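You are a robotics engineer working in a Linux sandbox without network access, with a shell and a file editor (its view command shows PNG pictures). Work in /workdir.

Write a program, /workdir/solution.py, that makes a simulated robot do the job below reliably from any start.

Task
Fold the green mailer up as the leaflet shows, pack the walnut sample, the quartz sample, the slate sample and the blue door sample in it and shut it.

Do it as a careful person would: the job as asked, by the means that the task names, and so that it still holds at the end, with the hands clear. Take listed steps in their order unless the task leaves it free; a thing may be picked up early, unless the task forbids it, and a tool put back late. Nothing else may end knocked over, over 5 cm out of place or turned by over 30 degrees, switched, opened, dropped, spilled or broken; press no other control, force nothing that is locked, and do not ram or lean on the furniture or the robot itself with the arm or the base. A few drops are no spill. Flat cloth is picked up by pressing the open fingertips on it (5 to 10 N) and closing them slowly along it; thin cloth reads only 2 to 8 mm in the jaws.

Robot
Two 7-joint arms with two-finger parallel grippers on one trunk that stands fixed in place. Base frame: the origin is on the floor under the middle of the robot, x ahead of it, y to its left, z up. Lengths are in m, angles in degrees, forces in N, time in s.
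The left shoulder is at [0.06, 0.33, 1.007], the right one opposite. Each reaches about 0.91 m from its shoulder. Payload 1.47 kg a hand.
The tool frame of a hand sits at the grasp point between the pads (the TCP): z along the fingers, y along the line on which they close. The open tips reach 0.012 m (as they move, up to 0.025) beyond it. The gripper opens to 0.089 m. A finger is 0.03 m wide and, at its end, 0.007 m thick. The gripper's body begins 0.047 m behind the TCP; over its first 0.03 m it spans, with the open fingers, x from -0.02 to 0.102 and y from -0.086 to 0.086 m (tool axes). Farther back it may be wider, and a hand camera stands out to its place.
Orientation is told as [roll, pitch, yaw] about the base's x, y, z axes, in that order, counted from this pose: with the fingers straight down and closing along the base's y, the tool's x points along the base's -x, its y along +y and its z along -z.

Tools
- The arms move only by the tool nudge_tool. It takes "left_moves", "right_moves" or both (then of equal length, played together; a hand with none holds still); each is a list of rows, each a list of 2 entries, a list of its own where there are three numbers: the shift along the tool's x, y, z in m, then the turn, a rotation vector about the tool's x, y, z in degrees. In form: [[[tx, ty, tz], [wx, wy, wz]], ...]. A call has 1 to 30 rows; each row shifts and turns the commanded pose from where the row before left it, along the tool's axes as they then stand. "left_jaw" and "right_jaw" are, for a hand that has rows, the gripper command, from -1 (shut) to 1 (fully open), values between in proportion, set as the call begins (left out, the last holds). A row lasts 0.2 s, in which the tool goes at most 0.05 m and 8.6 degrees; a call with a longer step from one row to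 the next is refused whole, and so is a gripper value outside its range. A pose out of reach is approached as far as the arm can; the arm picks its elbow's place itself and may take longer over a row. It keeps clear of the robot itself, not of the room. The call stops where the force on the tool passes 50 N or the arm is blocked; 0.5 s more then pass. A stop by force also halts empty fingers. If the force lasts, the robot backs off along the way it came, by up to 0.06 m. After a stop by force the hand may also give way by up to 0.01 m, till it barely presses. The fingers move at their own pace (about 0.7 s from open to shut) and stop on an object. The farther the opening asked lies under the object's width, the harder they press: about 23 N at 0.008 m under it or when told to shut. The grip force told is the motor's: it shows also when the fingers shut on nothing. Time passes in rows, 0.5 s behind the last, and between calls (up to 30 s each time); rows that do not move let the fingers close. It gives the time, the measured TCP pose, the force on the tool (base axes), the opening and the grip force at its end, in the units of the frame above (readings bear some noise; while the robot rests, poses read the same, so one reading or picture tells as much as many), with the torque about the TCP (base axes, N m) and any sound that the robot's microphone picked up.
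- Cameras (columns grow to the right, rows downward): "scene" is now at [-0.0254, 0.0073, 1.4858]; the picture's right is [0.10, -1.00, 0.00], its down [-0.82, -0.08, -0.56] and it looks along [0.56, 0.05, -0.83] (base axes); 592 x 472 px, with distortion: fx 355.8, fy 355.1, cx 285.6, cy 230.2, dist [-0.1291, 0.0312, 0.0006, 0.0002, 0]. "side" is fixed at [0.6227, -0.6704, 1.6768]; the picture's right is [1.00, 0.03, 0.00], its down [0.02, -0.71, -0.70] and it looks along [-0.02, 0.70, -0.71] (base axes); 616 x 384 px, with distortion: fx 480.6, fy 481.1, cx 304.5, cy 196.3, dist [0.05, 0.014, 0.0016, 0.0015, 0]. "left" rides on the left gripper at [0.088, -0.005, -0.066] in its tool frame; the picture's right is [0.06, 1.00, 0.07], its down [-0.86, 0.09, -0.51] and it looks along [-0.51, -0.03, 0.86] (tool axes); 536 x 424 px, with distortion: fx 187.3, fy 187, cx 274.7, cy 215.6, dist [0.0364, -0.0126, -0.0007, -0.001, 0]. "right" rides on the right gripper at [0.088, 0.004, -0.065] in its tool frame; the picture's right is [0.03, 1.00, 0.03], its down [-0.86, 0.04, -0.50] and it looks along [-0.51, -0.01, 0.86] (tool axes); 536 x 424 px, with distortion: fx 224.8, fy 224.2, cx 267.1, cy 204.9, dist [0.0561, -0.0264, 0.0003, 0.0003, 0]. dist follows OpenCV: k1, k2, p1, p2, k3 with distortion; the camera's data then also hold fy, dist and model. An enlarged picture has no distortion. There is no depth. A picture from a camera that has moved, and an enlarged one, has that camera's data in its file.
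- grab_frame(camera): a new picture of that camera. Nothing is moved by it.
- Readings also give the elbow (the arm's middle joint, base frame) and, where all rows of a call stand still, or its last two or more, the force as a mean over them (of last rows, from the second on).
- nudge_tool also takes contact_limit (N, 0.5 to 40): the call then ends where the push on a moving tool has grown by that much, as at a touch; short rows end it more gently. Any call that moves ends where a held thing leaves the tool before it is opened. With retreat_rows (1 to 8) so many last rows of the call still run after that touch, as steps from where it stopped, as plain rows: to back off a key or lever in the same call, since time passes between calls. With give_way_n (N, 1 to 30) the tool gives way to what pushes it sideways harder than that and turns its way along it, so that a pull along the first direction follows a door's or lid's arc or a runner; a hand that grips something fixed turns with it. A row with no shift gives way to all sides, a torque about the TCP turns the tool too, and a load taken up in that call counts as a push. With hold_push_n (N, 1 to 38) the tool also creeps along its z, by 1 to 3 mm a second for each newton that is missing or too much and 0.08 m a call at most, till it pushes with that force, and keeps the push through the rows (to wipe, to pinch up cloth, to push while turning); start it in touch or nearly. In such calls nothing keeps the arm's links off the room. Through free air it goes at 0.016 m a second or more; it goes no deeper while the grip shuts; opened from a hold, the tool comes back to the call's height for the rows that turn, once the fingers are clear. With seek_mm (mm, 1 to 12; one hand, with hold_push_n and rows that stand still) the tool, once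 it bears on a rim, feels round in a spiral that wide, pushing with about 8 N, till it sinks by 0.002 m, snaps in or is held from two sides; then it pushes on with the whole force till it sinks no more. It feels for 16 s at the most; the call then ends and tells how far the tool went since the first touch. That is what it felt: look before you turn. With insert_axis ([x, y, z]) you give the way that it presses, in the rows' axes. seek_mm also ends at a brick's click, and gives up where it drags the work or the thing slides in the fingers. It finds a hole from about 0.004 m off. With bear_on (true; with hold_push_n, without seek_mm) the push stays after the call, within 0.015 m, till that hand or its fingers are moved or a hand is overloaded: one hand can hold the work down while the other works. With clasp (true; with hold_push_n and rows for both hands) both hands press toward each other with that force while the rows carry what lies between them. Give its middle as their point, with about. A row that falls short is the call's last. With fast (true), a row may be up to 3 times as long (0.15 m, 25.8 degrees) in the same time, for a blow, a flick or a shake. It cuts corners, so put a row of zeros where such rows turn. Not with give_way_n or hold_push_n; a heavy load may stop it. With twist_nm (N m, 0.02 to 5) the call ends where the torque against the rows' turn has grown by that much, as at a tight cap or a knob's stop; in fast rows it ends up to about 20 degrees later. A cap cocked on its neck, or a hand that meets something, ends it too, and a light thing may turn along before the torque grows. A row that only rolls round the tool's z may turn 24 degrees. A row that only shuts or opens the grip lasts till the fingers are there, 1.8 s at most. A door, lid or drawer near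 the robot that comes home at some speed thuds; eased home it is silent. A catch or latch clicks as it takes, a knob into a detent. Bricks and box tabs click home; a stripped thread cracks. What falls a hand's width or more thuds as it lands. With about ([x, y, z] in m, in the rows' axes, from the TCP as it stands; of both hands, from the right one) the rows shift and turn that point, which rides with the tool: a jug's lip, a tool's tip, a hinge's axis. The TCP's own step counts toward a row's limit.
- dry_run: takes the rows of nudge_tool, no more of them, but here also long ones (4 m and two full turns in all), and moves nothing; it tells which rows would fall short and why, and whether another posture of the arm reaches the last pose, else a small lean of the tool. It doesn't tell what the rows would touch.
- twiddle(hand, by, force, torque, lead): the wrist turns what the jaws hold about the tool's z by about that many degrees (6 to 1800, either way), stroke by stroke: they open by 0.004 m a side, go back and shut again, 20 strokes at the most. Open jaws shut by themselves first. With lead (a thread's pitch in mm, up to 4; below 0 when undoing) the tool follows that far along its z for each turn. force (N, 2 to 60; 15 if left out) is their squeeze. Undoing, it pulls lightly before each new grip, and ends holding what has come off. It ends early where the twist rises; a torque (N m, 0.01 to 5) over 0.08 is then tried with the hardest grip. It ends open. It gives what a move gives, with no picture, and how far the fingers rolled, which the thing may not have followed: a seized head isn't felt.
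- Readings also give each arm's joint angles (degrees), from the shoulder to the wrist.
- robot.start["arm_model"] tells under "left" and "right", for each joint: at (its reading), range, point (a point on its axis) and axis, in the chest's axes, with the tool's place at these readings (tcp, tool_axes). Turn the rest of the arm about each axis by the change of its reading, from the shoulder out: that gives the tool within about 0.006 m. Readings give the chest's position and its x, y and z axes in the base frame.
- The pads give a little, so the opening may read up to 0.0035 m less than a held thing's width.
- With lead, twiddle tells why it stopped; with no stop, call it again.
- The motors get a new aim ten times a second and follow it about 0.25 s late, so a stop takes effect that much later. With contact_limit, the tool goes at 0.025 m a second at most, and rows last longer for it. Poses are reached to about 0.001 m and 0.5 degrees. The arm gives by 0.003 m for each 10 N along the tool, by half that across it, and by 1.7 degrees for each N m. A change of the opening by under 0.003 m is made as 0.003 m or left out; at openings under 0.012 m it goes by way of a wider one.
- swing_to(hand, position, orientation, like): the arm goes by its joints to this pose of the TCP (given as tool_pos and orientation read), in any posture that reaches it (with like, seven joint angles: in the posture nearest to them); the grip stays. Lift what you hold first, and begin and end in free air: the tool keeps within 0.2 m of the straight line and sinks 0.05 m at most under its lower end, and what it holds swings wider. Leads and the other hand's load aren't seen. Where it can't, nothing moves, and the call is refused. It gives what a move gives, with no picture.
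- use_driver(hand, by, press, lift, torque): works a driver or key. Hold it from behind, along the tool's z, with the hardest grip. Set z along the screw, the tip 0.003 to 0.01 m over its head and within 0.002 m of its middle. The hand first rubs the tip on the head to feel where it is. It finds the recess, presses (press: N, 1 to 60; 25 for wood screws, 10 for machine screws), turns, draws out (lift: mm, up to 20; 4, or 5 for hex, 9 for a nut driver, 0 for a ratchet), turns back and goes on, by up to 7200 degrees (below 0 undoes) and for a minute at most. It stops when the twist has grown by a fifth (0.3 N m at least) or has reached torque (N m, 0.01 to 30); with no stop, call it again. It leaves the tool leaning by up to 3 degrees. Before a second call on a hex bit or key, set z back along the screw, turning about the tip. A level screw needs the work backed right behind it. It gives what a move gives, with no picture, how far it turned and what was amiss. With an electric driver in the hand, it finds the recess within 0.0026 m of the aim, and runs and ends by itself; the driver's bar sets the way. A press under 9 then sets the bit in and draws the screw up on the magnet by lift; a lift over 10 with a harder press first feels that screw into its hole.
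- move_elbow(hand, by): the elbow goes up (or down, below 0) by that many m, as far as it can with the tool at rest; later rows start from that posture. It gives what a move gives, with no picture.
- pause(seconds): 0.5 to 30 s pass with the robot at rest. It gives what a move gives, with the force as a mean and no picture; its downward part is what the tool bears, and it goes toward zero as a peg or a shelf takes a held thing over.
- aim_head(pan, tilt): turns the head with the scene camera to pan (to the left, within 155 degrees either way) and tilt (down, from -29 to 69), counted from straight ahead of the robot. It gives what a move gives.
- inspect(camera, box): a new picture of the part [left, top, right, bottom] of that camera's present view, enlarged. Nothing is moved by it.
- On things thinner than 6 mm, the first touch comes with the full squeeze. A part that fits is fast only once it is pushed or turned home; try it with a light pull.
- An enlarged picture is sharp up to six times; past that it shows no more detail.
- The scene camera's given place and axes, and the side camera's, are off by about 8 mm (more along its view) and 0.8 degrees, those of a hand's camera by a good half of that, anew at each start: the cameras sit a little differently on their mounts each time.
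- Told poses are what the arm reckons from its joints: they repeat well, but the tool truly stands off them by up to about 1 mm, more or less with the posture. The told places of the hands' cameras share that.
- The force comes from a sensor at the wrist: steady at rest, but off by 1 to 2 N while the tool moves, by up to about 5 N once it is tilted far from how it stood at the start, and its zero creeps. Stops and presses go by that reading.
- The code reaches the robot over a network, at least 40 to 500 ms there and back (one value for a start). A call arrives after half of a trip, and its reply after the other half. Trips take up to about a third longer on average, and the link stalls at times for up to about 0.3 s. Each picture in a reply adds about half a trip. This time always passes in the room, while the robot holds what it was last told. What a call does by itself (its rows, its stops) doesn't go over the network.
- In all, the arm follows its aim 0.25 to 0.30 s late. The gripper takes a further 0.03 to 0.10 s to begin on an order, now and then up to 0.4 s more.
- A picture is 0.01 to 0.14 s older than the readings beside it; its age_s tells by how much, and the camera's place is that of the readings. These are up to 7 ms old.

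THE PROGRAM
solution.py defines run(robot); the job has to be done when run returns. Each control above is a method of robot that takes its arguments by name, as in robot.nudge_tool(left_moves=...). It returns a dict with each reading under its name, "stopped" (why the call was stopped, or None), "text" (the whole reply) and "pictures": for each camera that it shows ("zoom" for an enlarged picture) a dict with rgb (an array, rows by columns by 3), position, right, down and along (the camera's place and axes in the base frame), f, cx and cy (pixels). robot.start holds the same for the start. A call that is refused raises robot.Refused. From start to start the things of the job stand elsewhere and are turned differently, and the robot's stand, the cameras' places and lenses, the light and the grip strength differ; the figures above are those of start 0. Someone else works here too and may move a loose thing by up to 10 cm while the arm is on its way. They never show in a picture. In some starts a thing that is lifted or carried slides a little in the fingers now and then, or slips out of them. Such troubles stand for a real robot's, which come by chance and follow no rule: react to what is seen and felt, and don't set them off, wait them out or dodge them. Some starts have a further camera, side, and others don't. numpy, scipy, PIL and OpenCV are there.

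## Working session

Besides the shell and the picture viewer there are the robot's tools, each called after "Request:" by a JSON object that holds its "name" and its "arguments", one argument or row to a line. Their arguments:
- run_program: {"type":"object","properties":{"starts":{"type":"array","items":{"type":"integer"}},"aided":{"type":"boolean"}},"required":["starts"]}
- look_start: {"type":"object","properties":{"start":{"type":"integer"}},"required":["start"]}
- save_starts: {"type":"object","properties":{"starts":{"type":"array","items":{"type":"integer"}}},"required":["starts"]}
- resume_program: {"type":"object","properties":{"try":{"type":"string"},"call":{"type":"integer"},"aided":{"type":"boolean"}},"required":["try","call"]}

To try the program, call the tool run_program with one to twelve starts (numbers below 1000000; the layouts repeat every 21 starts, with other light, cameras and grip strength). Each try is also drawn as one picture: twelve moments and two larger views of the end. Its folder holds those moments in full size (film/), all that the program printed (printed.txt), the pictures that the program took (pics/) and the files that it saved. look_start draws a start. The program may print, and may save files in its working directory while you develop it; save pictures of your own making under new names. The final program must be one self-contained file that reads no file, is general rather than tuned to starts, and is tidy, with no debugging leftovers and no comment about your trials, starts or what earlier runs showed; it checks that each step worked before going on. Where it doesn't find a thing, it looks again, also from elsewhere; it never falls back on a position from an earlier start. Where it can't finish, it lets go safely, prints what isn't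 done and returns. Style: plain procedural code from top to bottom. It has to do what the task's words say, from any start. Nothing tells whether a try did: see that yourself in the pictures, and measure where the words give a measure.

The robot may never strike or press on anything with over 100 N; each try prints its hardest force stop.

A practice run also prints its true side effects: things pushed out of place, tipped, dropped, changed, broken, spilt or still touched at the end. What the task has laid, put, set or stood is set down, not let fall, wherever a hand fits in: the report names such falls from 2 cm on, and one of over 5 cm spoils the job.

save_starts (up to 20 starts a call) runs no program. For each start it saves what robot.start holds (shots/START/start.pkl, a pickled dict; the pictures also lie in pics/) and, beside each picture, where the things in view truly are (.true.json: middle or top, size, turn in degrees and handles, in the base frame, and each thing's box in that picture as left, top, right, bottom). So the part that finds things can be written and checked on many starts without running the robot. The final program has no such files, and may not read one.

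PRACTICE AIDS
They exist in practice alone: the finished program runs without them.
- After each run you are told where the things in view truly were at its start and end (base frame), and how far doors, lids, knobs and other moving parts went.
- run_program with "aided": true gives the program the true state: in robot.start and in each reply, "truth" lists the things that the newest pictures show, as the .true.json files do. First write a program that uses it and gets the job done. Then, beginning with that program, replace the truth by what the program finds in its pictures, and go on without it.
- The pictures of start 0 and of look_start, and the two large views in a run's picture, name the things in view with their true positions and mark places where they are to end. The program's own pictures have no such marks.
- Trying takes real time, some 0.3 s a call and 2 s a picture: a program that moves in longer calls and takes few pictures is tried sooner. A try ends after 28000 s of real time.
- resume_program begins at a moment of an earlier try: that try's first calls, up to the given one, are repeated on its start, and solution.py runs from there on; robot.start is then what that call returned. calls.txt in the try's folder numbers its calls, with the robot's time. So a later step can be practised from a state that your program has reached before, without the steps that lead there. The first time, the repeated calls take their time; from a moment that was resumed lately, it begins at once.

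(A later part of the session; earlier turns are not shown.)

```bash
cd /workdir && cat dev/model.py dev/see.py
```

```text
def mirrored(points):
    return points + [(-u, v) for u, v in points[::-1]]


CARD = 3.0
# Panel: parent, a point of its crease, the way it folds, and its outline on the flat blank.
PANELS = {
    "base": (None, None, None, mirrored([(98.3, -51.4), (98.3, 51.4)])),
    "front": ("base", (0, -51.4), (-1, 0), mirrored([(4, -98), (9, -102), (11, -108.5), (95, -108.5), (95, -51.4)])),
    "back": ("base", (0, 51.4), (1, 0), mirrored([(95, 51.4), (95, 109.5)])),
    "lid": ("back", (0, 109.5), (1, 0), mirrored([(87, 109.5), (87, 209.2)])),
    "tuck": ("lid", (0, 209.2), (1, 0), mirrored([(81, 209.2), (81, 238.5), (78, 249.5), (70, 257.5), (59, 260.5)])),
}
for name, s in SIDE.items():
    for part, parent, u, outline in (
            (" outer", "base", 98.3, [(98.3, -53), (156.1, -53), (156.1, 53), (98.3, 53)]),
            (" top", name + " outer", 156.1, [(156.1, -49.3), (163.1, -49.3), (163.1, 49.3), (156.1, 49.3)]),
            (" inner", name + " top", 163.1, [(163.1, -49.3), (219.4, -46), (219.4, 46), (163.1, 49.3)]),
            (" front ear", "front", 95, [(95, -107.5), (116, -106), (140, -92), (140, -59), (136, -55), (95, -55)]),
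            (" back ear", "back", 95, [(95, 55), (136, 55), (140, 59), (140, 92), (116, 106), (95, 107.5)]),
            (" wing", "lid", 87, [(87, 112.5), (95, 114), (105, 121), (115, 129), (125, 140), (136, 155), (136, 185), (87, 202)])):
        PANELS[name + part] = parent, (s * u, 0), (0, -s), [(s * a, b) for a, b in outline[::s]]


def panel_pose(name, folds):
    """Rotation and shift that take a panel from the flat blank to where the given folds put it."""
    parent, point, axis, _ = PANELS[name]
    if parent is None:
        return np.eye(3), np.zeros(3)
    outer, shift = panel_pose(parent, folds)
    turn, point = rot([*axis, 0], folds.get(name, 0)), np.array([*point, CARD / 2])
    return outer @ turn, shift + outer @ (point - turn @ point)


def within(outline, points):
    inside = np.zeros(points.shape[:-1], bool)
    x, y = points[..., 0], points[..., 1]
    for (a, b), (c, d) in zip(outline, outline[1:] + outline[:1]):
        if b != d:
            inside ^= ((b > y) != (d > y)) & (x < a + (y - b) * (c - a) / (d - b))
    return inside


FINGERS = np.array([(x, s * np.interp(d, [0, 2, 7, 8, 40, 49, 56], [4.8, 6.4, 6.8, 13, 13, 21.5, 33]), -d)
                    for d in range(57) for x in (-15, -7, 0, 7, 15) for s in (-1, 0, 1)])


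def against(name, folds, u, v, axes, gap=0.0, inner=False):
    """The pose at which the shut fingers, their tip level with (u, v) of the blank, touch a panel's outer or inner face."""
    turn, shift = panel_pose(name, folds)
    points = FINGERS @ (turn.T @ axes).T + [u, v, 0]
    depths = points[within(PANELS[name][3], points), 2]
    depth = CARD + gap - depths.min() if inner else -gap - depths.max()
    return at(*(turn @ [u, v, depth] + shift), axes)


def lowest(axes):
    """How far the shut fingers reach below their tip's middle."""
    return -(FINGERS @ axes[2]).min()


SAMPLE = (60, 40, 16)
TABLE_WIDTH = 1300
LEAFLET_WIDTH, LEAFLET_LEAN = 412, 30
MIDDLE = (0, 35)
ON_EDGE = (60, 16, 40)
CLEAR, SURE = 0.35, 0.5
CARRY = 24
ARM = 636
# Concave corners of the blank, for the left and the right fingertip, between which it can neither slip nor turn.
CAGES = [((-s * 150, -72), (s * u, v))[::order] for u, v in ((150, 72), (93, 221)) for s in (1, -1) for order in (1, -1)]


# ---------------------------------------------------------------- cameras

def picture(name, shot):
    rgb = np.asarray(shot["rgb"], np.float32)
    return dict(name=name, rgb=rgb, place=1000 * np.array(shot["position"], float), dist=shot.get("dist", np.zeros(5)),
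                axes=np.array([shot["right"], shot["down"], shot["along"]], float).T,
                focal=np.array([shot["f"], shot.get("fy", shot["f"])]), middle=np.array([shot["cx"], shot["cy"]]))


def project(pic, points):
    mount = G["mount"][pic["name"]]
    d = ((points - pic["place"]) @ pic["axes"] - mount[:3]) @ Rotation.from_rotvec(mount[3:], degrees=True).as_matrix()
    depth = np.maximum(d[..., 2], 0.45 * np.linalg.norm(d, axis=-1))
    x, y = d[..., 0] / depth, d[..., 1] / depth
    k1, k2, p1, p2, k3 = pic["dist"]
    r = np.minimum(x * x + y * y, 2)
    gain = 1 + r * (k1 + r * (k2 + r * k3))
    bent = x * gain + 2 * p1 * x * y + p2 * (r + 2 * x * x), y * gain + p1 * (r + 2 * y * y) + 2 * p2 * x * y
    return pic["middle"] + pic["focal"] * np.stack(bent, -1)


def read(image, pixels):
    pixels = np.asarray(pixels, np.float32)
    return cv2.remap(image, pixels[..., 0], pixels[..., 1], cv2.INTER_LINEAR, borderMode=cv2.BORDER_REPLICATE)


def shown(pic, pixels):
    return ((pixels > 2) & (pixels < np.array(pic["rgb"].shape[1::-1]) - 3)).all(-1)


def grid(middle, yaw, half, cell):
    """Level points in rows and columns along the two axes of a frame turned by yaw."""
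    a, b = (np.arange(-(h // cell), h // cell + 1) * cell for h in half)
    turn = rot(UP, yaw)
    return middle + a[:, None, None] * turn[:, 0] + b[None, :, None] * turn[:, 1]


def grab(name):
    G["lens"][name] = picture(name, G["robot"].grab_frame(camera=name)["pictures"][name])
    G["lens"][name]["tool"] = measured(name) if name in HANDS else None
    return G["lens"][name]


def zoom(name, points, margin):
    """An enlarged picture of these points and so many mm around them."""
    lens = G["lens"].get(name) or grab(name)
    if name in HANDS:
        (then, old), (now, new) = lens["tool"], measured(name)
        points = (points - now) @ new @ old.T + then
    pixels = project(lens, np.vstack([points + margin * way for way in np.vstack([np.eye(3), -np.eye(3)])]))
    size = np.array(lens["rgb"].shape[1::-1])
    span = size * min(1, (np.ptp(pixels, axis=0) / size).max())
    corner = np.clip((pixels.min(0) + pixels.max(0) - span) / 2, 0, size - span)
    return picture(name, G["robot"].inspect(camera=name, box=[int(c) for c in (*corner, *(corner + span))])["pictures"]["zoom"])


def green(pic):
    """How surely each pixel shows the mailer's green, from 0 to 1."""
    if "green" not in pic:
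        r, g, b = np.moveaxis(cv2.GaussianBlur(pic["rgb"], (0, 0), 0.7), 2, 0)
        pic["green"] = np.clip(((g - r) / (g + r + 20) - 0.04) / 0.13, 0, 1) * np.clip((g - b) / 5, 0, 1) * np.clip((b - r + 14) / 10, 0, 1)
    return pic["green"]


def shows_green(pic, points):
    keep("green", [pic]); log("green", read(green(pic), project(pic, points[None])).mean().round(2), project(pic, points).mean(0))
    return read(green(pic), project(pic, points[None])).mean() > 0.4


def tones(pic):
    """Brightness and two colour differences, all on a log scale."""
    if "tones" not in pic:
        r, g, b = np.moveaxis(np.log(cv2.GaussianBlur(pic["rgb"], (0, 0), 0.7) + 25), 2, 0)
        pic["tones"] = np.dstack([(r + g + b) / 3, 1.5 * (r - g), 1.5 * (g - b)])
    return pic["tones"]


# ---------------------------------------------------------------- finding the mailer

def placed(name, points, folds, origin, yaw):
    turn, shift = panel_pose(name, folds)
    return origin + (points @ turn.T + shift) @ rot(UP, yaw).T


def spot_mailer(pic):
    """Sets the mailer's rough place and turn by matching its outline over the whole table."""
    cell, middle = 4, np.array([600, 0, G["origin"][2]])
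    points = grid(middle, 0, (600, 900), cell)
    pixels = project(pic, points)
    seen = (read(green(pic), pixels) * shown(pic, pixels)).astype(np.float32)
    found = []
    for yaw in G["yaw"] + np.arange(-60, 61, 5) if G["folds"] else range(0, 360, 5):
        shape = np.zeros((161, 161), np.float32)
        for name, panel in PANELS.items():
            rays = placed(name, np.array([(*p, CARD) for p in panel[3]]), G["folds"], G["origin"], yaw) - pic["place"]
            shadow = pic["place"] + rays * (middle[2] - pic["place"][2]) / rays[:, 2:] - G["origin"]
            cv2.fillPoly(shape, [np.round(shadow[:, 1::-1] / cell + 80).astype(np.int32)], 1)
        match = cv2.filter2D(seen, -1, 2 * shape - cv2.dilate(shape, np.ones((13, 13))), borderType=cv2.BORDER_CONSTANT) / shape.sum()
        found.append((match.max(), yaw, points.reshape(-1, 3)[match.argmax()]))
    score, G["yaw"], G["origin"] = max(found, key=lambda f: f[0])
    return score


def rims():
    """Points along each panel's outline, their outward directions, and whether they lie on a cut edge."""
    result = {}
    for name, (_, _, _, outline) in PANELS.items():
        rows = []
        for a, b in zip(np.array(outline, float), np.roll(outline, -1, 0)):
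            count = int(np.linalg.norm(b - a) // 5)
            rows += [(*(a + (b - a) * (k + 0.5) / count), 0, *unit([(b - a)[1], (a - b)[0], 0])) for k in range(count)]
        points, out = np.hsplit(np.array(rows), 2)
        result[name] = points, out, ~np.any([within(p[3], points + 0.5 * out) for p in PANELS.values()], 0)
    return result


RIMS = rims()


def covered(pic, points, reach):
    """Whether the mailer lies on the sight line to each point, at most that far behind it."""
    hit = np.zeros(len(points), bool)
    for name, panel in PANELS.items():
        turn, shift = panel_pose(name, G["folds"])
        eye = (local(pic["place"]) - shift) @ turn
        rays = (points - pic["place"]) @ rot(UP, G["yaw"]) @ turn
        for face in (0, CARD):
            t = (face - eye[2]) / (rays[:, 2] + 1e-9)
            hit |= (t > 0) & ((t - 1) * np.linalg.norm(rays, axis=1) < reach) & within(panel[3], eye + t[:, None] * rays)
    return hit


def rim_profiles(pic, names, reach):
    """For each point where a panel's green should be seen to end: its panel, its place on the blank, the outward
    direction in the picture, the pixels along that direction, and how sharply the green falls off at each."""
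    rows = []
    for name in names:
        points, out, cut = RIMS[name]
        turn, shift = panel_pose(name, G["folds"])
        sight = (local(pic["place"]) - shift) @ turn - points
        sight /= np.linalg.norm(sight, axis=1)[:, None]
        facing = (sight * out).sum(1)
        points = points + np.outer((sight[:, 2] > 0) ^ (~cut & (facing > 0)), [0, 0, CARD])
        near = placed(name, np.stack([points, points + np.cross(UP, out), points + 4 * out], 1), G["folds"], G["origin"], G["yaw"])
        rows.append([column[abs(sight[:, 2]) > 0.04] for column in (np.full(len(cut), name), points, near, cut & (facing > 0.45))])
    panel, points, near, brown = (np.concatenate(column) for column in zip(*rows))
    pixels = project(pic, near)
    normal = (pixels[:, 1] - pixels[:, 0])[:, ::-1] * [1, -1]
    normal *= (np.sign((normal * (pixels[:, 2] - pixels[:, 0])).sum(1)) / (np.linalg.norm(normal, axis=1) + 1e-9))[:, None]
    keep = shown(pic, pixels[:, 0]) & ~covered(pic, near[:, 0], -4) & (brown | ~covered(pic, near[:, 2], 1000))
    line = pixels[keep, :1] + np.arange(-reach - 2, reach + 2.1, 0.5)[:, None] * normal[keep, None]
    level = read(green(pic), line) if keep.any() else line[..., 0]
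    return panel[keep], points[keep], normal[keep], line[:, 4:-4], level[:, 1:-7] - level[:, 7:-1]


def rim_matches(pic, reach):
    """The rim points that are found within so many pixels, with where they are found; and their share of all."""
    panel, points, normal, line, fall = rim_profiles(pic, PANELS, reach)
    best = (fall * np.exp(-0.7 * np.linspace(-1, 1, fall.shape[1]) ** 2)).argmax(1)
    keep = np.flatnonzero(fall[np.arange(len(best)), best] > 0.4)
    target, normal = line[keep, best[keep]], normal[keep]
    if len(keep):
        offsets = np.arange(-3, 3.1, 0.5)
        slope = np.maximum(-np.diff(read(pic["rgb"][..., 1] - pic["rgb"][..., 0], target[:, None] + offsets[:, None] * normal[:, None])), 0.01) ** 3
        target = target + normal * (slope @ (offsets[1:] - 0.25) / slope.sum(1))[:, None]
    return panel[keep], points[keep], normal, target, len(keep) / max(len(best), 40)


def fit_mailer(pics, creases=(), cameras=(), height=False, reaches=(16, 12, 8, 4, 2, 2)):
    """Refines the mailer's place, the named creases and the named cameras' mounts. Gives the least share of its rim seen."""
    def apply(x):
        G["origin"] = np.array([x[0], x[1], x[2] if height else G["origin"][2]])
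        G["yaw"] = wrap(x[3])
        G["folds"].update(zip(creases, x[4:]))
        G["mount"].update(zip(cameras, x[4 + len(creases):].reshape(-1, 6)))

    def misses(x):
        apply(x)
        parts = [np.zeros(0)]
        for pic, (panel, points, normal, target, _) in zip(pics, found):
            world = points.copy()
            for name in set(panel):
                world[panel == name] = placed(name, points[panel == name], G["folds"], G["origin"], G["yaw"])
            parts.append(((project(pic, world) - target) * normal).sum(1))
        return np.concatenate(parts)

    prior = np.array([*G["origin"], G["yaw"], *(G["folds"].get(c, 0) for c in creases), *[0] * 6 * len(cameras)], float)
    spread = np.array([50, 50, 50, 20] + [4] * len(creases) + [3, 3, 3, 0.3, 0.3, 0.3] * len(cameras))
    x = np.concatenate([prior[:4 + len(creases)]] + [G["mount"][c] for c in cameras])
    for reach in reaches:
        found = [rim_matches(pic, reach) for pic in pics]
        miss = misses(x)
        slopes = np.array([misses(x + 0.01 * e) - miss for e in np.eye(len(x))]) / 0.01
        step = np.zeros(len(x))
        for _ in range(8):
            weighted = slopes / (1 + ((miss + step @ slopes) / (0.35 * reach)) ** 2) / reach
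            step = -np.linalg.solve(weighted @ slopes.T + np.diag(spread ** -2.0), weighted @ miss + (x - prior) / spread ** 2)
        x = x + step
        apply(x)
    return min(f[4] for f in found)


def scan_crease(pic, name):
    """Sets a crease to the angle at which the rims that turn with it fit the picture best."""
    moving = [name]
    for panel in PANELS:
        if PANELS[panel][0] in moving:
            moving.append(panel)
    expected, scores = G["folds"].get(name, 0), {}
    for angle in range(-21, 130, 3):
        G["folds"][name] = angle
        scores[angle] = (rim_profiles(pic, moving, 2)[4].max(1) - 0.3).sum() - 0.01 * abs(angle - expected)
    G["folds"][name] = max(scores, key=scores.get)


# ---------------------------------------------------------------- finding the table, the leaflet and the samples

def line_strength(pic, points, across):
    """How much the colour changes across each row of points, along most of that row."""
    ahead, behind = project(pic, points + across), project(pic, points - across)
    change = np.linalg.norm(read(tones(pic), ahead) - read(tones(pic), behind), axis=-1)
    usable = shown(pic, ahead) & (read(green(pic), ahead) + read(green(pic), behind) < 0.5)
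    ranked = np.sort(np.where(usable, change, np.inf), axis=1)
    count = usable.sum(1)
    return np.where(count > 0.25 * usable.shape[1], ranked[np.arange(len(count)), count // 3], 0)


def find_edge(pics, nearest, farthest, yaws, half):
    """Sets the table's front edge: its x at y = 0, and the direction that leads square onto the table."""
    found = []
    for yaw in yaws:
        points = grid(np.array([(nearest + farthest) / 2, 0, G["origin"][2]]), yaw, ((farthest - nearest) / 2, half), 2)[:, ::4]
        strength = sum(np.sqrt(line_strength(pic, points, rot(UP, yaw) @ [3, 0, 0])) for pic in pics)
        x, y, _ = points[strength.argmax(), 0]
        found.append((strength.max(), x + y * sin(yaw) / cos(yaw), yaw))
    _, G["edge"], G["square"] = max(found)


def on_table(depth, left, z=0.0):
    """The point so far behind the table's edge and so far along it to the left."""
    return np.stack(np.broadcast_arrays(depth, left, z), -1) @ rot(UP, G["square"]).T + [G["edge"], 0, G["origin"][2]]


def table_place(points):
    return (points - on_table(0, 0)) @ rot(UP, G["square"])


def find_ends(pic):
    """Sets where the table ends on the right and on the left."""
    lefts = np.arange(-1000.0, 1000, 4)
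    strength = ndimage.maximum_filter1d(line_strength(pic, on_table(np.arange(20, 520, 8), lefts[:, None]), rot(UP, G["square"]) @ [0, 6, 0]), 9)
    span = TABLE_WIDTH // 4
    first = (np.sqrt(strength[:-span]) + np.sqrt(strength[span:])).argmax()
    G["ends"] = lefts[first], lefts[first + span]


def leaflet_points(foot, yaw, left, up):
    """Points of a leaflet that stands with the middle of its foot there."""
    return foot + np.stack([up * sin(LEAFLET_LEAN), left, up * cos(LEAFLET_LEAN)], -1) @ rot(UP, yaw).T


def find_leaflet(pic):
    """Sets the place and turn of the leaflet, a light sheet, from its foot and its two sides."""
    t = np.linspace(0.05, 0.95, 12)
    feet = on_table(np.arange(280, 700, 6.0), np.arange(G["ends"][0] + 200, G["ends"][1] - 200, 6)[:, None]).reshape(-1, 1, 3)
    light, found = np.log(pic["rgb"][..., 1:].mean(2) + 25), []
    for yaw in G["square"] + np.arange(-24, 25, 2):
        levels = []
        for inset in (5, -5):
            half = LEAFLET_WIDTH / 2 - inset
            left, up = np.r_[(2 * t - 1) * half, 0 * t + half, 0 * t - half], np.r_[0 * t + 1.5 * inset, 220 * t, 220 * t]
            levels.append(read(light, project(pic, leaflet_points(feet, yaw, left, up))))
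        score = np.clip(levels[0] - levels[1], -0.1, 0.25).mean(1)
        found.append((score.max(), yaw, feet[score.argmax(), 0]))
    score, yaw, foot = max(found, key=lambda f: f[0])
    G["leaflet"] = foot, yaw
    return score


def block_scores(pic, middle, yaw, half, cell, size):
    """For a block of this size and turn, standing at each point of a grid: how clearly its four sides show."""
    points, lines, score = grid(middle, yaw, half, cell), [], 0
    for z in (size[2], 0):
        image = read(tones(pic), project(pic, points + z * UP))
        slopes = [np.roll(image, 1, axis) - np.roll(image, -1, axis) for axis in (0, 1)]
        power = [(s * s).sum(-1, keepdims=True) for s in slopes]
        runs = (int(0.9 * size[1] / cell) | 1, 1), (1, int(0.9 * size[0] / cell) | 1)
        lines.append([np.linalg.norm(cv2.blur(s * p / (sum(power) + 1e-6) / (np.sqrt(sum(power)) + 0.1), run), axis=-1)
                      for s, p, run in zip(slopes, power, runs)])
    toward = (pic["place"] - points) @ rot(UP, yaw)
    for axis, (upper, lower) in enumerate(zip(*lines)):
        for sign in (-1, 1):
            side = np.where(sign * toward[..., axis] > 0, (upper + lower) / 2, upper)
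            score = score + 0.25 / (0.01 + np.roll(side, -sign * round(size[axis] / 2 / cell), axis))
    inner = int(size[0] / 2 / cell) + 2
    keep = (slice(inner, -inner),) * 2
    return points[keep].reshape(-1, 3), (shown(pic, project(pic, points)) / score)[keep].ravel()


def find_blocks(pic, middle, radius, cell, count, size=SAMPLE, allowed=None):
    """The clearest blocks around a point, each as its score, the middle of its foot and the direction of its length."""
    rows, blocks = [], []
    for yaw in range(-90, 90, 10 if cell > 2 else 3):
        points, score = block_scores(pic, middle, yaw, (radius + 40, radius + 40), cell, size)
        score *= (np.linalg.norm(points - middle, axis=1) < radius) & (allowed(pic, points) if allowed else True)
        best = np.argpartition(-score, 600)[:600]
        tops = points[best, None] + grid(size[2] * UP, yaw, (0.4 * size[0], 0.4 * size[1]), 12).reshape(-1, 3)
        bare = read(green(pic), project(pic, tops)).mean(1) < 0.3
        rows.append(np.column_stack([score[best] * bare, points[best], np.full(600, yaw)]))
    rows = np.vstack(rows)
    while len(rows) and len(blocks) < count:
        row = rows[rows[:, 0].argmax()]
        blocks.append((row[0], row[1:4], row[4]))
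        rows = rows[np.linalg.norm(rows[:, 1:4] - row[1:4], axis=1) > 35]
    return blocks
```

```bash
cd /workdir && cat dev/prep.py
```

```text
# ---------------------------------------------------------------- looking around

def shoulder(hand):
    return np.array([60.0, -330 * SIDE[hand], 1007])


def wrist_turn(hand, pose):
    """The bearing of a pose from the shoulder, and about how far the last joint is turned there; both count outward."""
    x, y, _ = pose[0] - shoulder(hand)
    bearing = -SIDE[hand] * np.degrees(np.arctan2(y, x))
    return bearing, wrap(-SIDE[hand] * np.degrees(np.arctan2(pose[1][0, 1], -pose[1][1, 1])) - bearing)


def stretch(hand, pose):
    """How far the wrist is from the shoulder at a pose."""
    along = pose[1][:, 2]
    flange = pose[0] - 271 * along - shoulder(hand)
    return np.linalg.norm(flange - 76 * unit(flange - (flange @ along) * along))


def reachable(hand, pose):
    return 180 < stretch(hand, pose) < ARM and abs(wrist_turn(hand, pose)[1]) < 150


def reach(hand, pose):
    """Swings the arm to a pose in its elbow-up posture."""
    bearing, turn = wrist_turn(hand, pose)
    like = [-bearing, 10, 0, 115, 0, 55, turn]
    for _ in range(2):
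        try:
            return swing(hand, pose, like)
        except G["robot"].Refused:
            point, axes = G["aim"][hand]
            move({hand: [(np.array([*point[:2], 1000]), axes), (shoulder(hand) + [380, -100 * SIDE[hand], 0], axes)]})
    raise Hindered("the arm finds no way")


def rest(*hands):
    for hand in hands:
        pose = shoulder(hand) + [280, -190 * SIDE[hand], -20], tool(-70 * SIDE[hand])
        if np.linalg.norm(G["aim"][hand][0] - pose[0]) > 5:
            reach(hand, pose)


def mailer_points():
    return np.vstack([placed(name, RIMS[name][0], G["folds"], G["origin"], G["yaw"]) for name in PANELS])


def turn_head(pan):
    if G.get("pan") != pan:
        G["pan"], G["reply"] = pan, G["robot"].aim_head(pan=pan, tilt=50)
    return grab("scene")


def locate(*creases, height=False):
    """Measures where the mailer is and how far the named creases are folded."""
    expected = dict(G["folds"])
    loose = [name for name in PANELS if name in creases or name in expected and name.split()[-1] in ("lid", "tuck", "wing")]
    for pan in (None, 0, 20, -20):
        if pan is not None:
            G["folds"] = dict(expected)
            spot_mailer(turn_head(pan))
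        pic = zoom("scene", mailer_points(), 40)
        fit_mailer([pic], height=height, reaches=(30, 24, 16, 12, 8, 4))
        for name in creases:
            scan_crease(pic, name)
        seen = fit_mailer([pic], loose, height=height, reaches=(8, 6, 4, 2, 2))
        note("locate", pic, seen, creases)
        if seen > (0.7 if pan is None else 0.58):
            return
    raise Unfinished("the mailer can't be made out")


def open_top(pic, points):
    """Whether points lie on the part of the table that a camera sees free of the leaflet, the tray and the hands."""
    depth, left, _ = table_place(points).T
    behind, beside, _ = ((points - G["leaflet"][0]) @ rot(UP, G["leaflet"][1])).T
    free = (depth > 5) & (depth < 620) & (left > G["ends"][0]) & (left < G["ends"][1])
    free &= (behind < -10) | (abs(beside) > LEAFLET_WIDTH / 2 + 10 + 0.3 * behind)
    sight = (points - pic["place"]) / np.linalg.norm(points - pic["place"], axis=1)[:, None]
    for hand, (point, axes) in G["aim"].items():
        for back, radius in [(25, 60)] if hand == pic["name"] else [(60, 95), (160, 95), (260, 95)]:
            free &= np.linalg.norm(np.cross(sight, point - back * axes[:, 2] - pic["place"]), axis=1) > radius
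    if "left outer" in G["folds"]:
        near = free & (np.linalg.norm(points - G["origin"], axis=1) < 200)
        free[near] = ~covered(pic, points[near], 5)
    return free


def best_block(pic, place, radius):
    """The sample near a place, lying flat or else on its edge."""
    flat = find_blocks(pic, place, radius, 1, 1)[0]
    return flat if flat[0] > CLEAR else max(flat, find_blocks(pic, place, radius, 1, 1, ON_EDGE)[0], key=lambda block: block[0])


def table_view(where):
    """A picture of the table from the head at a pan, or from a hand."""
    if where not in HANDS:
        return turn_head(where)
    reach(where, (np.array([600, -250 * SIDE[where], G["origin"][2] + 290]), tool(0, -20)))
    move({where: G["aim"][where]}, jaws={where: 0}, wait=2)
    return grab(where)


def find_samples(count, views=(0, 25, -25, *HANDS), least=CLEAR):
    """Up to so many samples on the table, each as the middle of its foot and the direction of its length."""
    samples = []
    for where in views:
        view = table_view(where)
        for _, place, _ in find_blocks(view, np.array([520, 0, G["origin"][2]]), 780, 10 / 3, count + 2, allowed=open_top):
            if len(samples) < count and all(np.linalg.norm(place - other) > 38 for other, _ in samples):
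                pic = zoom(view["name"], place[None], 90)
                score, place, yaw = best_block(pic, place, 45)
                note("sample", pic, score, place, yaw)
                clear = score > (SURE if any(np.linalg.norm(place - other) < 30 for other in G["mirages"]) else least)
                if clear and all(np.linalg.norm(place - other) > 38 for other, _ in samples) and open_top(pic, place[None])[0]:
                    samples.append((place, yaw))
        rest(*HANDS)
        if len(samples) == count:
            break
    if where:
        turn_head(0)
    return samples


def feel_table():
    """Finds the blank, and the table's height by touching it."""
    eye = turn_head(0)["place"]
    for _ in range(3):
        spot_mailer(turn_head(0))
        locate(height=True)
        middle = at(*MIDDLE, CARD, DOWN)[0]
        hand = "left" if middle[1] > 0 else "right"
        axes = upright(hand, middle)
        move({hand: (middle + 70 * UP, axes)}, jaws={hand: 0}, wait=2)
        move({hand: (middle - 70 * UP, axes)}, step=5, contact_limit=4)
        felt, z = G["reply"]["stopped"], measured(hand)[0][2] - lowest(axes) - CARD
        move({hand: shifted(hand, [0, 0, 120])})
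        rest(hand)
        if felt:
            G["origin"] = eye + (G["origin"] - eye) * (z - eye[2]) / (G["origin"][2] - eye[2])
            return
    raise Unfinished("the table wasn't felt")


def calibrate(hands):
    """Finds how the head's camera and those of these hands sit on their mounts, from several views of the flat blank."""
    for _ in range(3):
        pics, mounts = [], dict(G["mount"])
        for hand in hands:
            away = (at(*MIDDLE, 0, DOWN)[0] - shoulder(hand)) * [1, 1, 0] + [30, 0, 0]
            point = np.array([*(shoulder(hand) + unit(away) * min(np.linalg.norm(away), 620))[:2], G["origin"][2] + 270])
            for heading in (-80, 5, 90):
                move({hand: (point, tool(-SIDE[hand] * heading))}, jaws={hand: 89}, wait=3)
                pics.append(zoom(hand, mailer_points(), 30))
            rest(hand)
        spot_mailer(turn_head(0))
        pics.append(zoom("scene", mailer_points(), 40))
        fit_mailer(pics[-1:], reaches=(30, 24, 16, 12, 8))
        fit_mailer(pics[:-1], reaches=(50, 40, 30, 24, 16))
        seen = fit_mailer(pics, cameras=("scene", *hands), reaches=(50, 40, 30, 24, 16, 12, 8, 4, 2, 2, 2))
        note("calibrate", pics, seen)
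        if seen > 0.6:
            return pics
        G["mount"] = mounts
    raise Unfinished("the cameras don't agree on the blank")


def survey():
    """Finds the table's edge and ends, and the leaflet."""
    pic = turn_head(0)
    find_edge([pic], 240, 560, np.arange(-24, 24.1, 0.5), 420)
    find_ends(pic)
    note("table", pic, find_leaflet(pic))


# ---------------------------------------------------------------- handling the samples

def upright(hand, point):
    """The most upright tool that reaches a point."""
    x, y, _ = point - shoulder(hand)
    choices = [tool(np.degrees(np.arctan2(y, x)), pitch) for pitch in (0, -15, -30, -45)]
    return next((axes for axes in choices if reachable(hand, (point, axes))), choices[-1])


def shortening(gap):
    """How far open fingertips stay behind shut ones."""
    return 54.3 - np.sqrt(55 ** 2 - (gap / 2 - 9) ** 2)


def grip_pose(place, axes, width):
    return place + (6 + 15 * abs(axes[2, 0])) * UP + shortening(width) * axes[:, 2], axes


def obstacles(samples):
    """Points on the leaflet, on the standing parts of the mailer and on the given samples."""
    left, up = (a.ravel() for a in np.meshgrid(np.linspace(-230, 230, 24), np.linspace(0, 360, 19)))
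    foot, yaw = G["leaflet"]
    mailer = mailer_points()
    return np.vstack([leaflet_points(foot - rot(UP, yaw) @ [25, 0, 0], yaw, left, up), mailer[mailer[:, 2] > G["origin"][2] + 6]]
                     + [grid(place + 16 * UP, turn, (30, 20), 10).reshape(-1, 3) for place, turn in samples])


def clashes(pose, width, points):
    """How many of the points the open hand would meet on its way down to a pose."""
    x, y, z = ((np.vstack([points, points - 25 * UP]) - pose[0]) @ pose[1]).T
    parts = (-19, 19, width / 2 + 26, -20, 60), (-24, 24, 94, 55, 110), (-70, 46, 62, 85, 330), (0, 122, 24, 75, 175)
    return sum(((x > a) & (x < b) & (abs(y) < half) & (-z > near) & (-z < far)).sum() for a, b, half, near, far in parts)


def hovering(hand, pose):
    """A pose within reach from which the hand's camera sees the place of a grip."""
    point, axes = pose
    point = point - 80 * axes[:, 2] + 40 * UP
    return point + unit((shoulder(hand) - point) * [1, 1, 0]) * 1.2 * max(0, stretch(hand, (point, axes)) - ARM + 10), axes


def grips(sample, hands, widths, pitches, points):
    """The ways to take a sample, best first: cost, hand, heading, pitch and the width between the pads."""
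    (place, yaw), found = sample, []
    for hand in hands:
        for width in widths:
            for turn in (0, 180, 20, -20, 200, 160) if len(pitches) > 1 else (0, 180):
                for pitch in pitches:
                    heading = yaw + turn + 90 * (width == SAMPLE[0])
                    pose = grip_pose(place, tool(heading, pitch), width)
                    if reachable(hand, pose):
                        cost = abs(pitch) + 0.1 * abs(wrist_turn(hand, pose)[1] + 30) + 0.15 * SIDE[hand] * place[1]
                        found.append((cost + 100 * (turn % 180 > 0) + 200 * clashes(pose, width, points), hand, heading, pitch, width))
    return sorted(found)


def pick(sample, hand, heading, pitch, width):
    """Looks at a sample from close by and closes the hand on it. Gives its place and the hand's heading, or None."""
    place, before = sample
    hover = hovering(hand, grip_pose(place, tool(heading, pitch), width))
    try:
        reach(hand, hover)
    except Hindered:
        return None
    move({hand: hover}, jaws={hand: 89}, wait=1)
    pic = zoom(hand, place[None], 90)
    score, place, yaw = best_block(pic, place, 45)
    note("sample", pic, score, place, yaw)
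    heading += wrap(yaw - before, 180)
    point, axes = grip_pose(place, tool(heading, pitch), width)
    if score < CLEAR:
        G["mirages"].append(sample[0])
    if score < CLEAR or abs(wrist_turn(hand, (point, axes))[1]) > 165:
        return None
    if not move({hand: (point + 22 * UP, axes)}, step=20, jaws={hand: width + 26}, wait=2):
        if not move({hand: (point, axes)}, step=5, contact_limit=5):
            move({hand: (point, axes)}, jaws={hand: width - 15})
            if abs(opening(hand) - width + 1) < 4:
                return place, heading
    move({hand: G["aim"][hand]}, jaws={hand: width + 26})
    move({hand: [shifted(hand, [0, 0, 25]), hover]}, step=20)
    return None


def lower(hand, pose):
    """Lowers the held sample from over a pose until it stands. Gives how far above the pose that is."""
    move({hand: (pose[0] - 5 * UP, pose[1])}, step=4, contact_limit=3)
    return measured(hand)[0][2] - pose[0][2]


def release(hand, gap):
    move({hand: G["aim"][hand]}, jaws={hand: gap})
    move({hand: shifted(hand, [0, 0, 20])}, step=7)


def route(hand, start, heading, end, pitch, width, points):
    """Poses that carry a sample low over the table from one place to another, clear of these points and of the edge."""
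    def pose(place):
        turn = wrist_turn(hand, (place, DOWN))[0] - wrist_turn(hand, (start, DOWN))[0]
        return grip_pose(place + CARRY * UP, tool(heading - SIDE[hand] * turn, pitch), width)

    def cost(via):
        way = np.vstack([np.linspace(start, via, 8), np.linspace(via, end, 8)])
        length = np.linalg.norm(via - start) + np.linalg.norm(via - end)
        hits = sum(clashes(pose(place), width + 20, points) for place in way) + 20 * (not reachable(hand, pose(via)))
        return length + 100 * hits + 20 * max(0, 110 - table_place(via)[0])

    via = min(grid((start + end) / 2, 0, (200, 200), 50).reshape(-1, 3), key=cost)
    return [pose(place) for place in (start, via, end)]


def lay_down(hand, heading, place, pitch, width, way):
    """Carries the held sample along a way and puts it on the table."""
    down = grip_pose(place, tool(heading, pitch), width)
    if not move({hand: way + [(down[0] + CARRY * UP, down[1]), (down[0] + 8 * UP, down[1])]}, step=30, wait=1):
        lower(hand, down)
    release(hand, width + 22)
    move({hand: shifted(hand, 10 * UP - 80 * G["aim"][hand][1][:, 2])})


def in_the_way(points):
    """How far samples at these points would reach into the room that sliding, turning and folding the blank take."""
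    start, spot = at(*MIDDLE, 0, DOWN)[0], turning_spot()
    depth = 310 - np.linalg.norm(points - spot, axis=1)
    for share in np.linspace(0.1, 1, 10):
        u, v, _ = ((points - G["origin"] - share * (spot - start)) @ rot(UP, G["yaw"])).T
        for half, front, back in ((222, -53, 53), (140, -109, 200), (81, 0, 261)):
            depth = np.maximum(depth, 35 + 30 * share - np.hypot(np.maximum(abs(u) - half, 0), v - np.clip(v, front, back)))
    ahead, aside, _ = (points - folding_spot()).T
    return np.max([depth, np.minimum(450 - abs(aside), 80 - abs(ahead + 10)), np.minimum(190 - abs(aside), 330 - ahead)], axis=0)


def parking(sample, grip, others):
    """The nearest place and heading at which a gripped sample is out of the way and can later be taken for packing."""
    (place, yaw), (_, hand, heading, pitch, width) = sample, grip
    spots = on_table(np.arange(110, 480, 15.0), np.arange(G["ends"][0] + 70, G["ends"][1] - 70, 15)[:, None]).reshape(-1, 3)
    points = obstacles(others)
    crowding = np.maximum(0, 85 - np.linalg.norm(spots[:, None] - points, axis=2).min(1))
    cost = np.linalg.norm(spots - place, axis=1) + 0.5 * np.linalg.norm(spots - folding_spot(), axis=1)
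    cost += 20 * (np.maximum(0, in_the_way(spots) + 20) + crowding) + 2000 * (abs(spots[:, 1]) > 1.05 * spots[:, 0])
    for spot in spots[cost.argsort()]:
        for turn in (0, 40, -40):
            pose = grip_pose(spot, tool(heading + turn, pitch), width)
            if reachable(hand, pose) and not clashes(pose, width, points) and packable((spot + [25, 0, 0], yaw + turn), points):
                return spot, heading + turn
    raise Unfinished("there is no room to put a sample aside")


def packable(sample, points):
    hand = "left" if sample[0][1] > folding_spot()[1] else "right"
    return all(any(grip[0] < 150 for grip in grips(sample, [hand], SAMPLE[:1], [pitch], points)) for pitch in (0, 18))


def put_aside(sample, others, attempt):
    choices = grips(sample, HANDS, SAMPLE[:2], (0, -15, -30, -45), obstacles(others))
    if not choices:
        raise Unfinished("a sample is out of reach")
    choices = [grip for grip in choices if grip[0] < choices[0][0] + 60]
    _, hand, heading, pitch, width = grip = choices[attempt % len(choices)]
    spot, last = parking(sample, grip, others)
    note("park", sample[0], grip, spot, last)
    taken = pick(sample, hand, heading, pitch, width)
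    if taken:
        lay_down(hand, last, spot, pitch, width, route(hand, *taken, spot, pitch, width, obstacles(others))[:-1])
    rest(hand)
    return bool(taken)


def clear_table():
    misses = 0
    for _ in range(10):
        samples = G["samples"] = find_samples(4)
        depth = in_the_way(np.array([place for place, _ in samples]).reshape(-1, 3))
        if not (depth > 0).any():
            return
        first = max(np.flatnonzero(depth > 0), key=lambda i: abs(samples[i][0][1]))
        misses = 0 if put_aside(samples.pop(first), samples, misses // 2) else misses + 1


# ---------------------------------------------------------------- bringing the blank to the table's edge

def work_line():
    return np.clip(0.3 * np.mean(G["ends"]), -50, 50)


def turning_spot():
    return on_table(145, work_line() - 110 * sin(G["square"]))


def folding_spot():
    return np.array([np.clip(G["edge"] + 150, 520, 575), work_line(), G["origin"][2]])


def corner_pose(hand, corner, middle, yaw, z=0.0, heading=90):
    """A fingertip on the table in a corner of a blank that lies so. Far out, it leans toward the shoulder."""
    turn = rot(UP, yaw)
    point = middle + turn @ [corner[0] - MIDDLE[0], corner[1] - MIDDLE[1], z]
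    away = (point - shoulder(hand)) * [1, 1, 0]
    lean = np.interp(np.linalg.norm(away), [660, 780], [0, 22]) * (unit(away) @ turn[:, 0])
    return point + 5 * abs(sin(lean)) * UP, turn @ rot([0, 1, 0], -lean) @ tool(heading)


def cage_room(cage, middle, yaw, points, overhang):
    """The least room that the fingertips in a cage have: to the table's edge, the arms' reach, each other and the points."""
    poses = [corner_pose(hand, corner, middle, yaw) for hand, corner in zip(HANDS, cage)]
    return min(min(table_place(pose[0])[0] + overhang, ARM - stretch(hand, pose), np.linalg.norm(points - pose[0], axis=1).min() - 30,
                   (poses[0][0] - poses[1][0])[1] - 170) for hand, pose in zip(HANDS, poses))


def next_stroke(goal, points):
    """The cage to use now and the pose to bring the blank to with it, on the best way to a goal. None if no cage fits."""
    here = at(*MIDDLE, 0, DOWN)[0], G["yaw"]
    places = grid(turning_spot(), G["square"], (50, 25), 25)[:, ::2].reshape(-1, 3)
    poses = [here, goal] + [(place, G["yaw"] + turn) for turn in range(0, 360, 10) for place in places]
    room = np.array([[cage_room(cage, *pose, points, 60 if i < 2 else -15) for i, pose in enumerate(poses)] for cage in CAGES])
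    if room[:, 0].max() < 0:
        return None
    tight = np.exp(-np.maximum(room, -100) / 10) + 20 * (room < 0)
    tight += [max(0, 250 - np.linalg.norm(points - place, axis=1).min()) / 20 + np.linalg.norm(place - goal[0]) / 1000 for place, _ in poses]
    to_go = np.where(np.arange(len(poses)) == 1, 0, np.inf)
    for _ in range(6):
        to_go = np.minimum(to_go, (tight + 1 + (tight + to_go).min(1, keepdims=True)).min(0))
    to_go[0] = np.inf
    if not in_middle():
        to_go[:2] = to_go[2 + len(places):] = np.inf
    cage, pose = np.unravel_index((tight[:, :1] + tight + to_go).argmin(), tight.shape)
    note("stroke", int(cage), poses[pose][0], float(poses[pose][1]), room[cage, [0, pose]], float(to_go[pose]))
    return CAGES[cage], *poses[pose]


def slide(cage, middle, yaw):
    """Sets the two fingertips in a cage and slides the blank to a pose."""
    start, turn, paths = at(*MIDDLE, 0, DOWN)[0], wrap(yaw - G["yaw"]), {}
    beyond = middle + 5 * unit(middle - start)
    for hand, corner in zip(HANDS, cage):
        halfway = corner_pose(hand, corner, (start + middle) / 2, G["yaw"] + turn / 2)
        heading = 90 if abs(wrist_turn(hand, halfway)[1]) < 90 else -90
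        low = -2.5 if table_place(at(*corner, 0, DOWN)[0])[0] > -5 else 1
        keys = [(0, 75), (0, 8)] + [(share, low) for share in np.linspace(0, 1, 3 + int(abs(turn) / 4))] + [(1, 10), (1, 75)]
        paths[hand] = [corner_pose(hand, corner, start + share * (beyond - start), G["yaw"] + share * turn, z, heading) for share, z in keys]
        reach(hand, paths[hand][0])
    for part, step in ((slice(1, 2), 18), (slice(2, 3), 4), (slice(3, -2), 15)):
        if move({h: paths[h][part] for h in HANDS}, step=step, jaws=SHUT, wait=1):
            break
        note("cage", *HANDS)
    move({h: [shifted(h, [0, 0, 10]), shifted(h, [0, 0, 75])] for h in HANDS})
    G["origin"], G["yaw"] = middle - rot(UP, yaw) @ [*MIDDLE, 0], wrap(yaw)


def drag():
    """Presses one fingertip on the blank and draws it part of the way to the turning spot."""
    start = at(*MIDDLE, CARD, DOWN)[0]
    way = (turning_spot() - start) * [1, 1, 0]
    way *= min(1, 90 / np.linalg.norm(way))
    point = min((at(0, v, CARD, DOWN)[0] - 0.2 * way for v in (0, 160)), key=lambda p: np.linalg.norm(p - turning_spot()))
    hand = "left" if point[1] > 0 else "right"
    axes = upright(hand, point)
    point += lowest(axes) * UP
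    reach(hand, (point + 75 * UP, axes))
    if not move({hand: [(point + z * UP, axes) for z in (50, 30, 15, 6, 0, -4, -4)]}, jaws={hand: 0}):
        move({hand: (point + way - 4 * UP, axes)}, step=20)
    move({hand: [shifted(hand, [0, 0, 10]), shifted(hand, [0, 0, 75])]})
    G["origin"] = G["origin"] + 0.7 * way


def in_middle():
    return np.linalg.norm(at(*MIDDLE, 0, DOWN)[0] - turning_spot()) < 85


def bring_to_edge():
    """Turns the blank square to the table, with its front wall over the edge."""
    for _ in range(12):
        goal = on_table(56 + MIDDLE[1], table_place(turning_spot())[1]), G["square"] - 90
        short, aside, _ = table_place(goal[0]) - table_place(at(*MIDDLE, 0, DOWN)[0])
        if abs(wrap(goal[1] - G["yaw"])) < 3.5 and abs(short) < 6 and abs(aside) < 20:
            return
        stroke = next_stroke(goal, obstacles(G["samples"]))
        if stroke:
            slide(*stroke)
        else:
            drag()
        rest(*HANDS)
        locate()
    raise Unfinished("the blank doesn't come to the table's edge")


def lay_out():
    """Finds everything, clears the room that the work needs and brings the blank to the table's edge."""
    rest(*HANDS)
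    feel_table()
    calibrate(["left" if G["origin"][1] > 0 else "right"])
    survey()
    clear_table()
    locate()
    bring_to_edge()
    find_edge(calibrate(HANDS)[:-1], G["edge"] - 30, G["edge"] + 30, G["square"] + np.arange(-3, 3.1, 0.5), 420)
    log("edge", G["edge"], G["square"])
```

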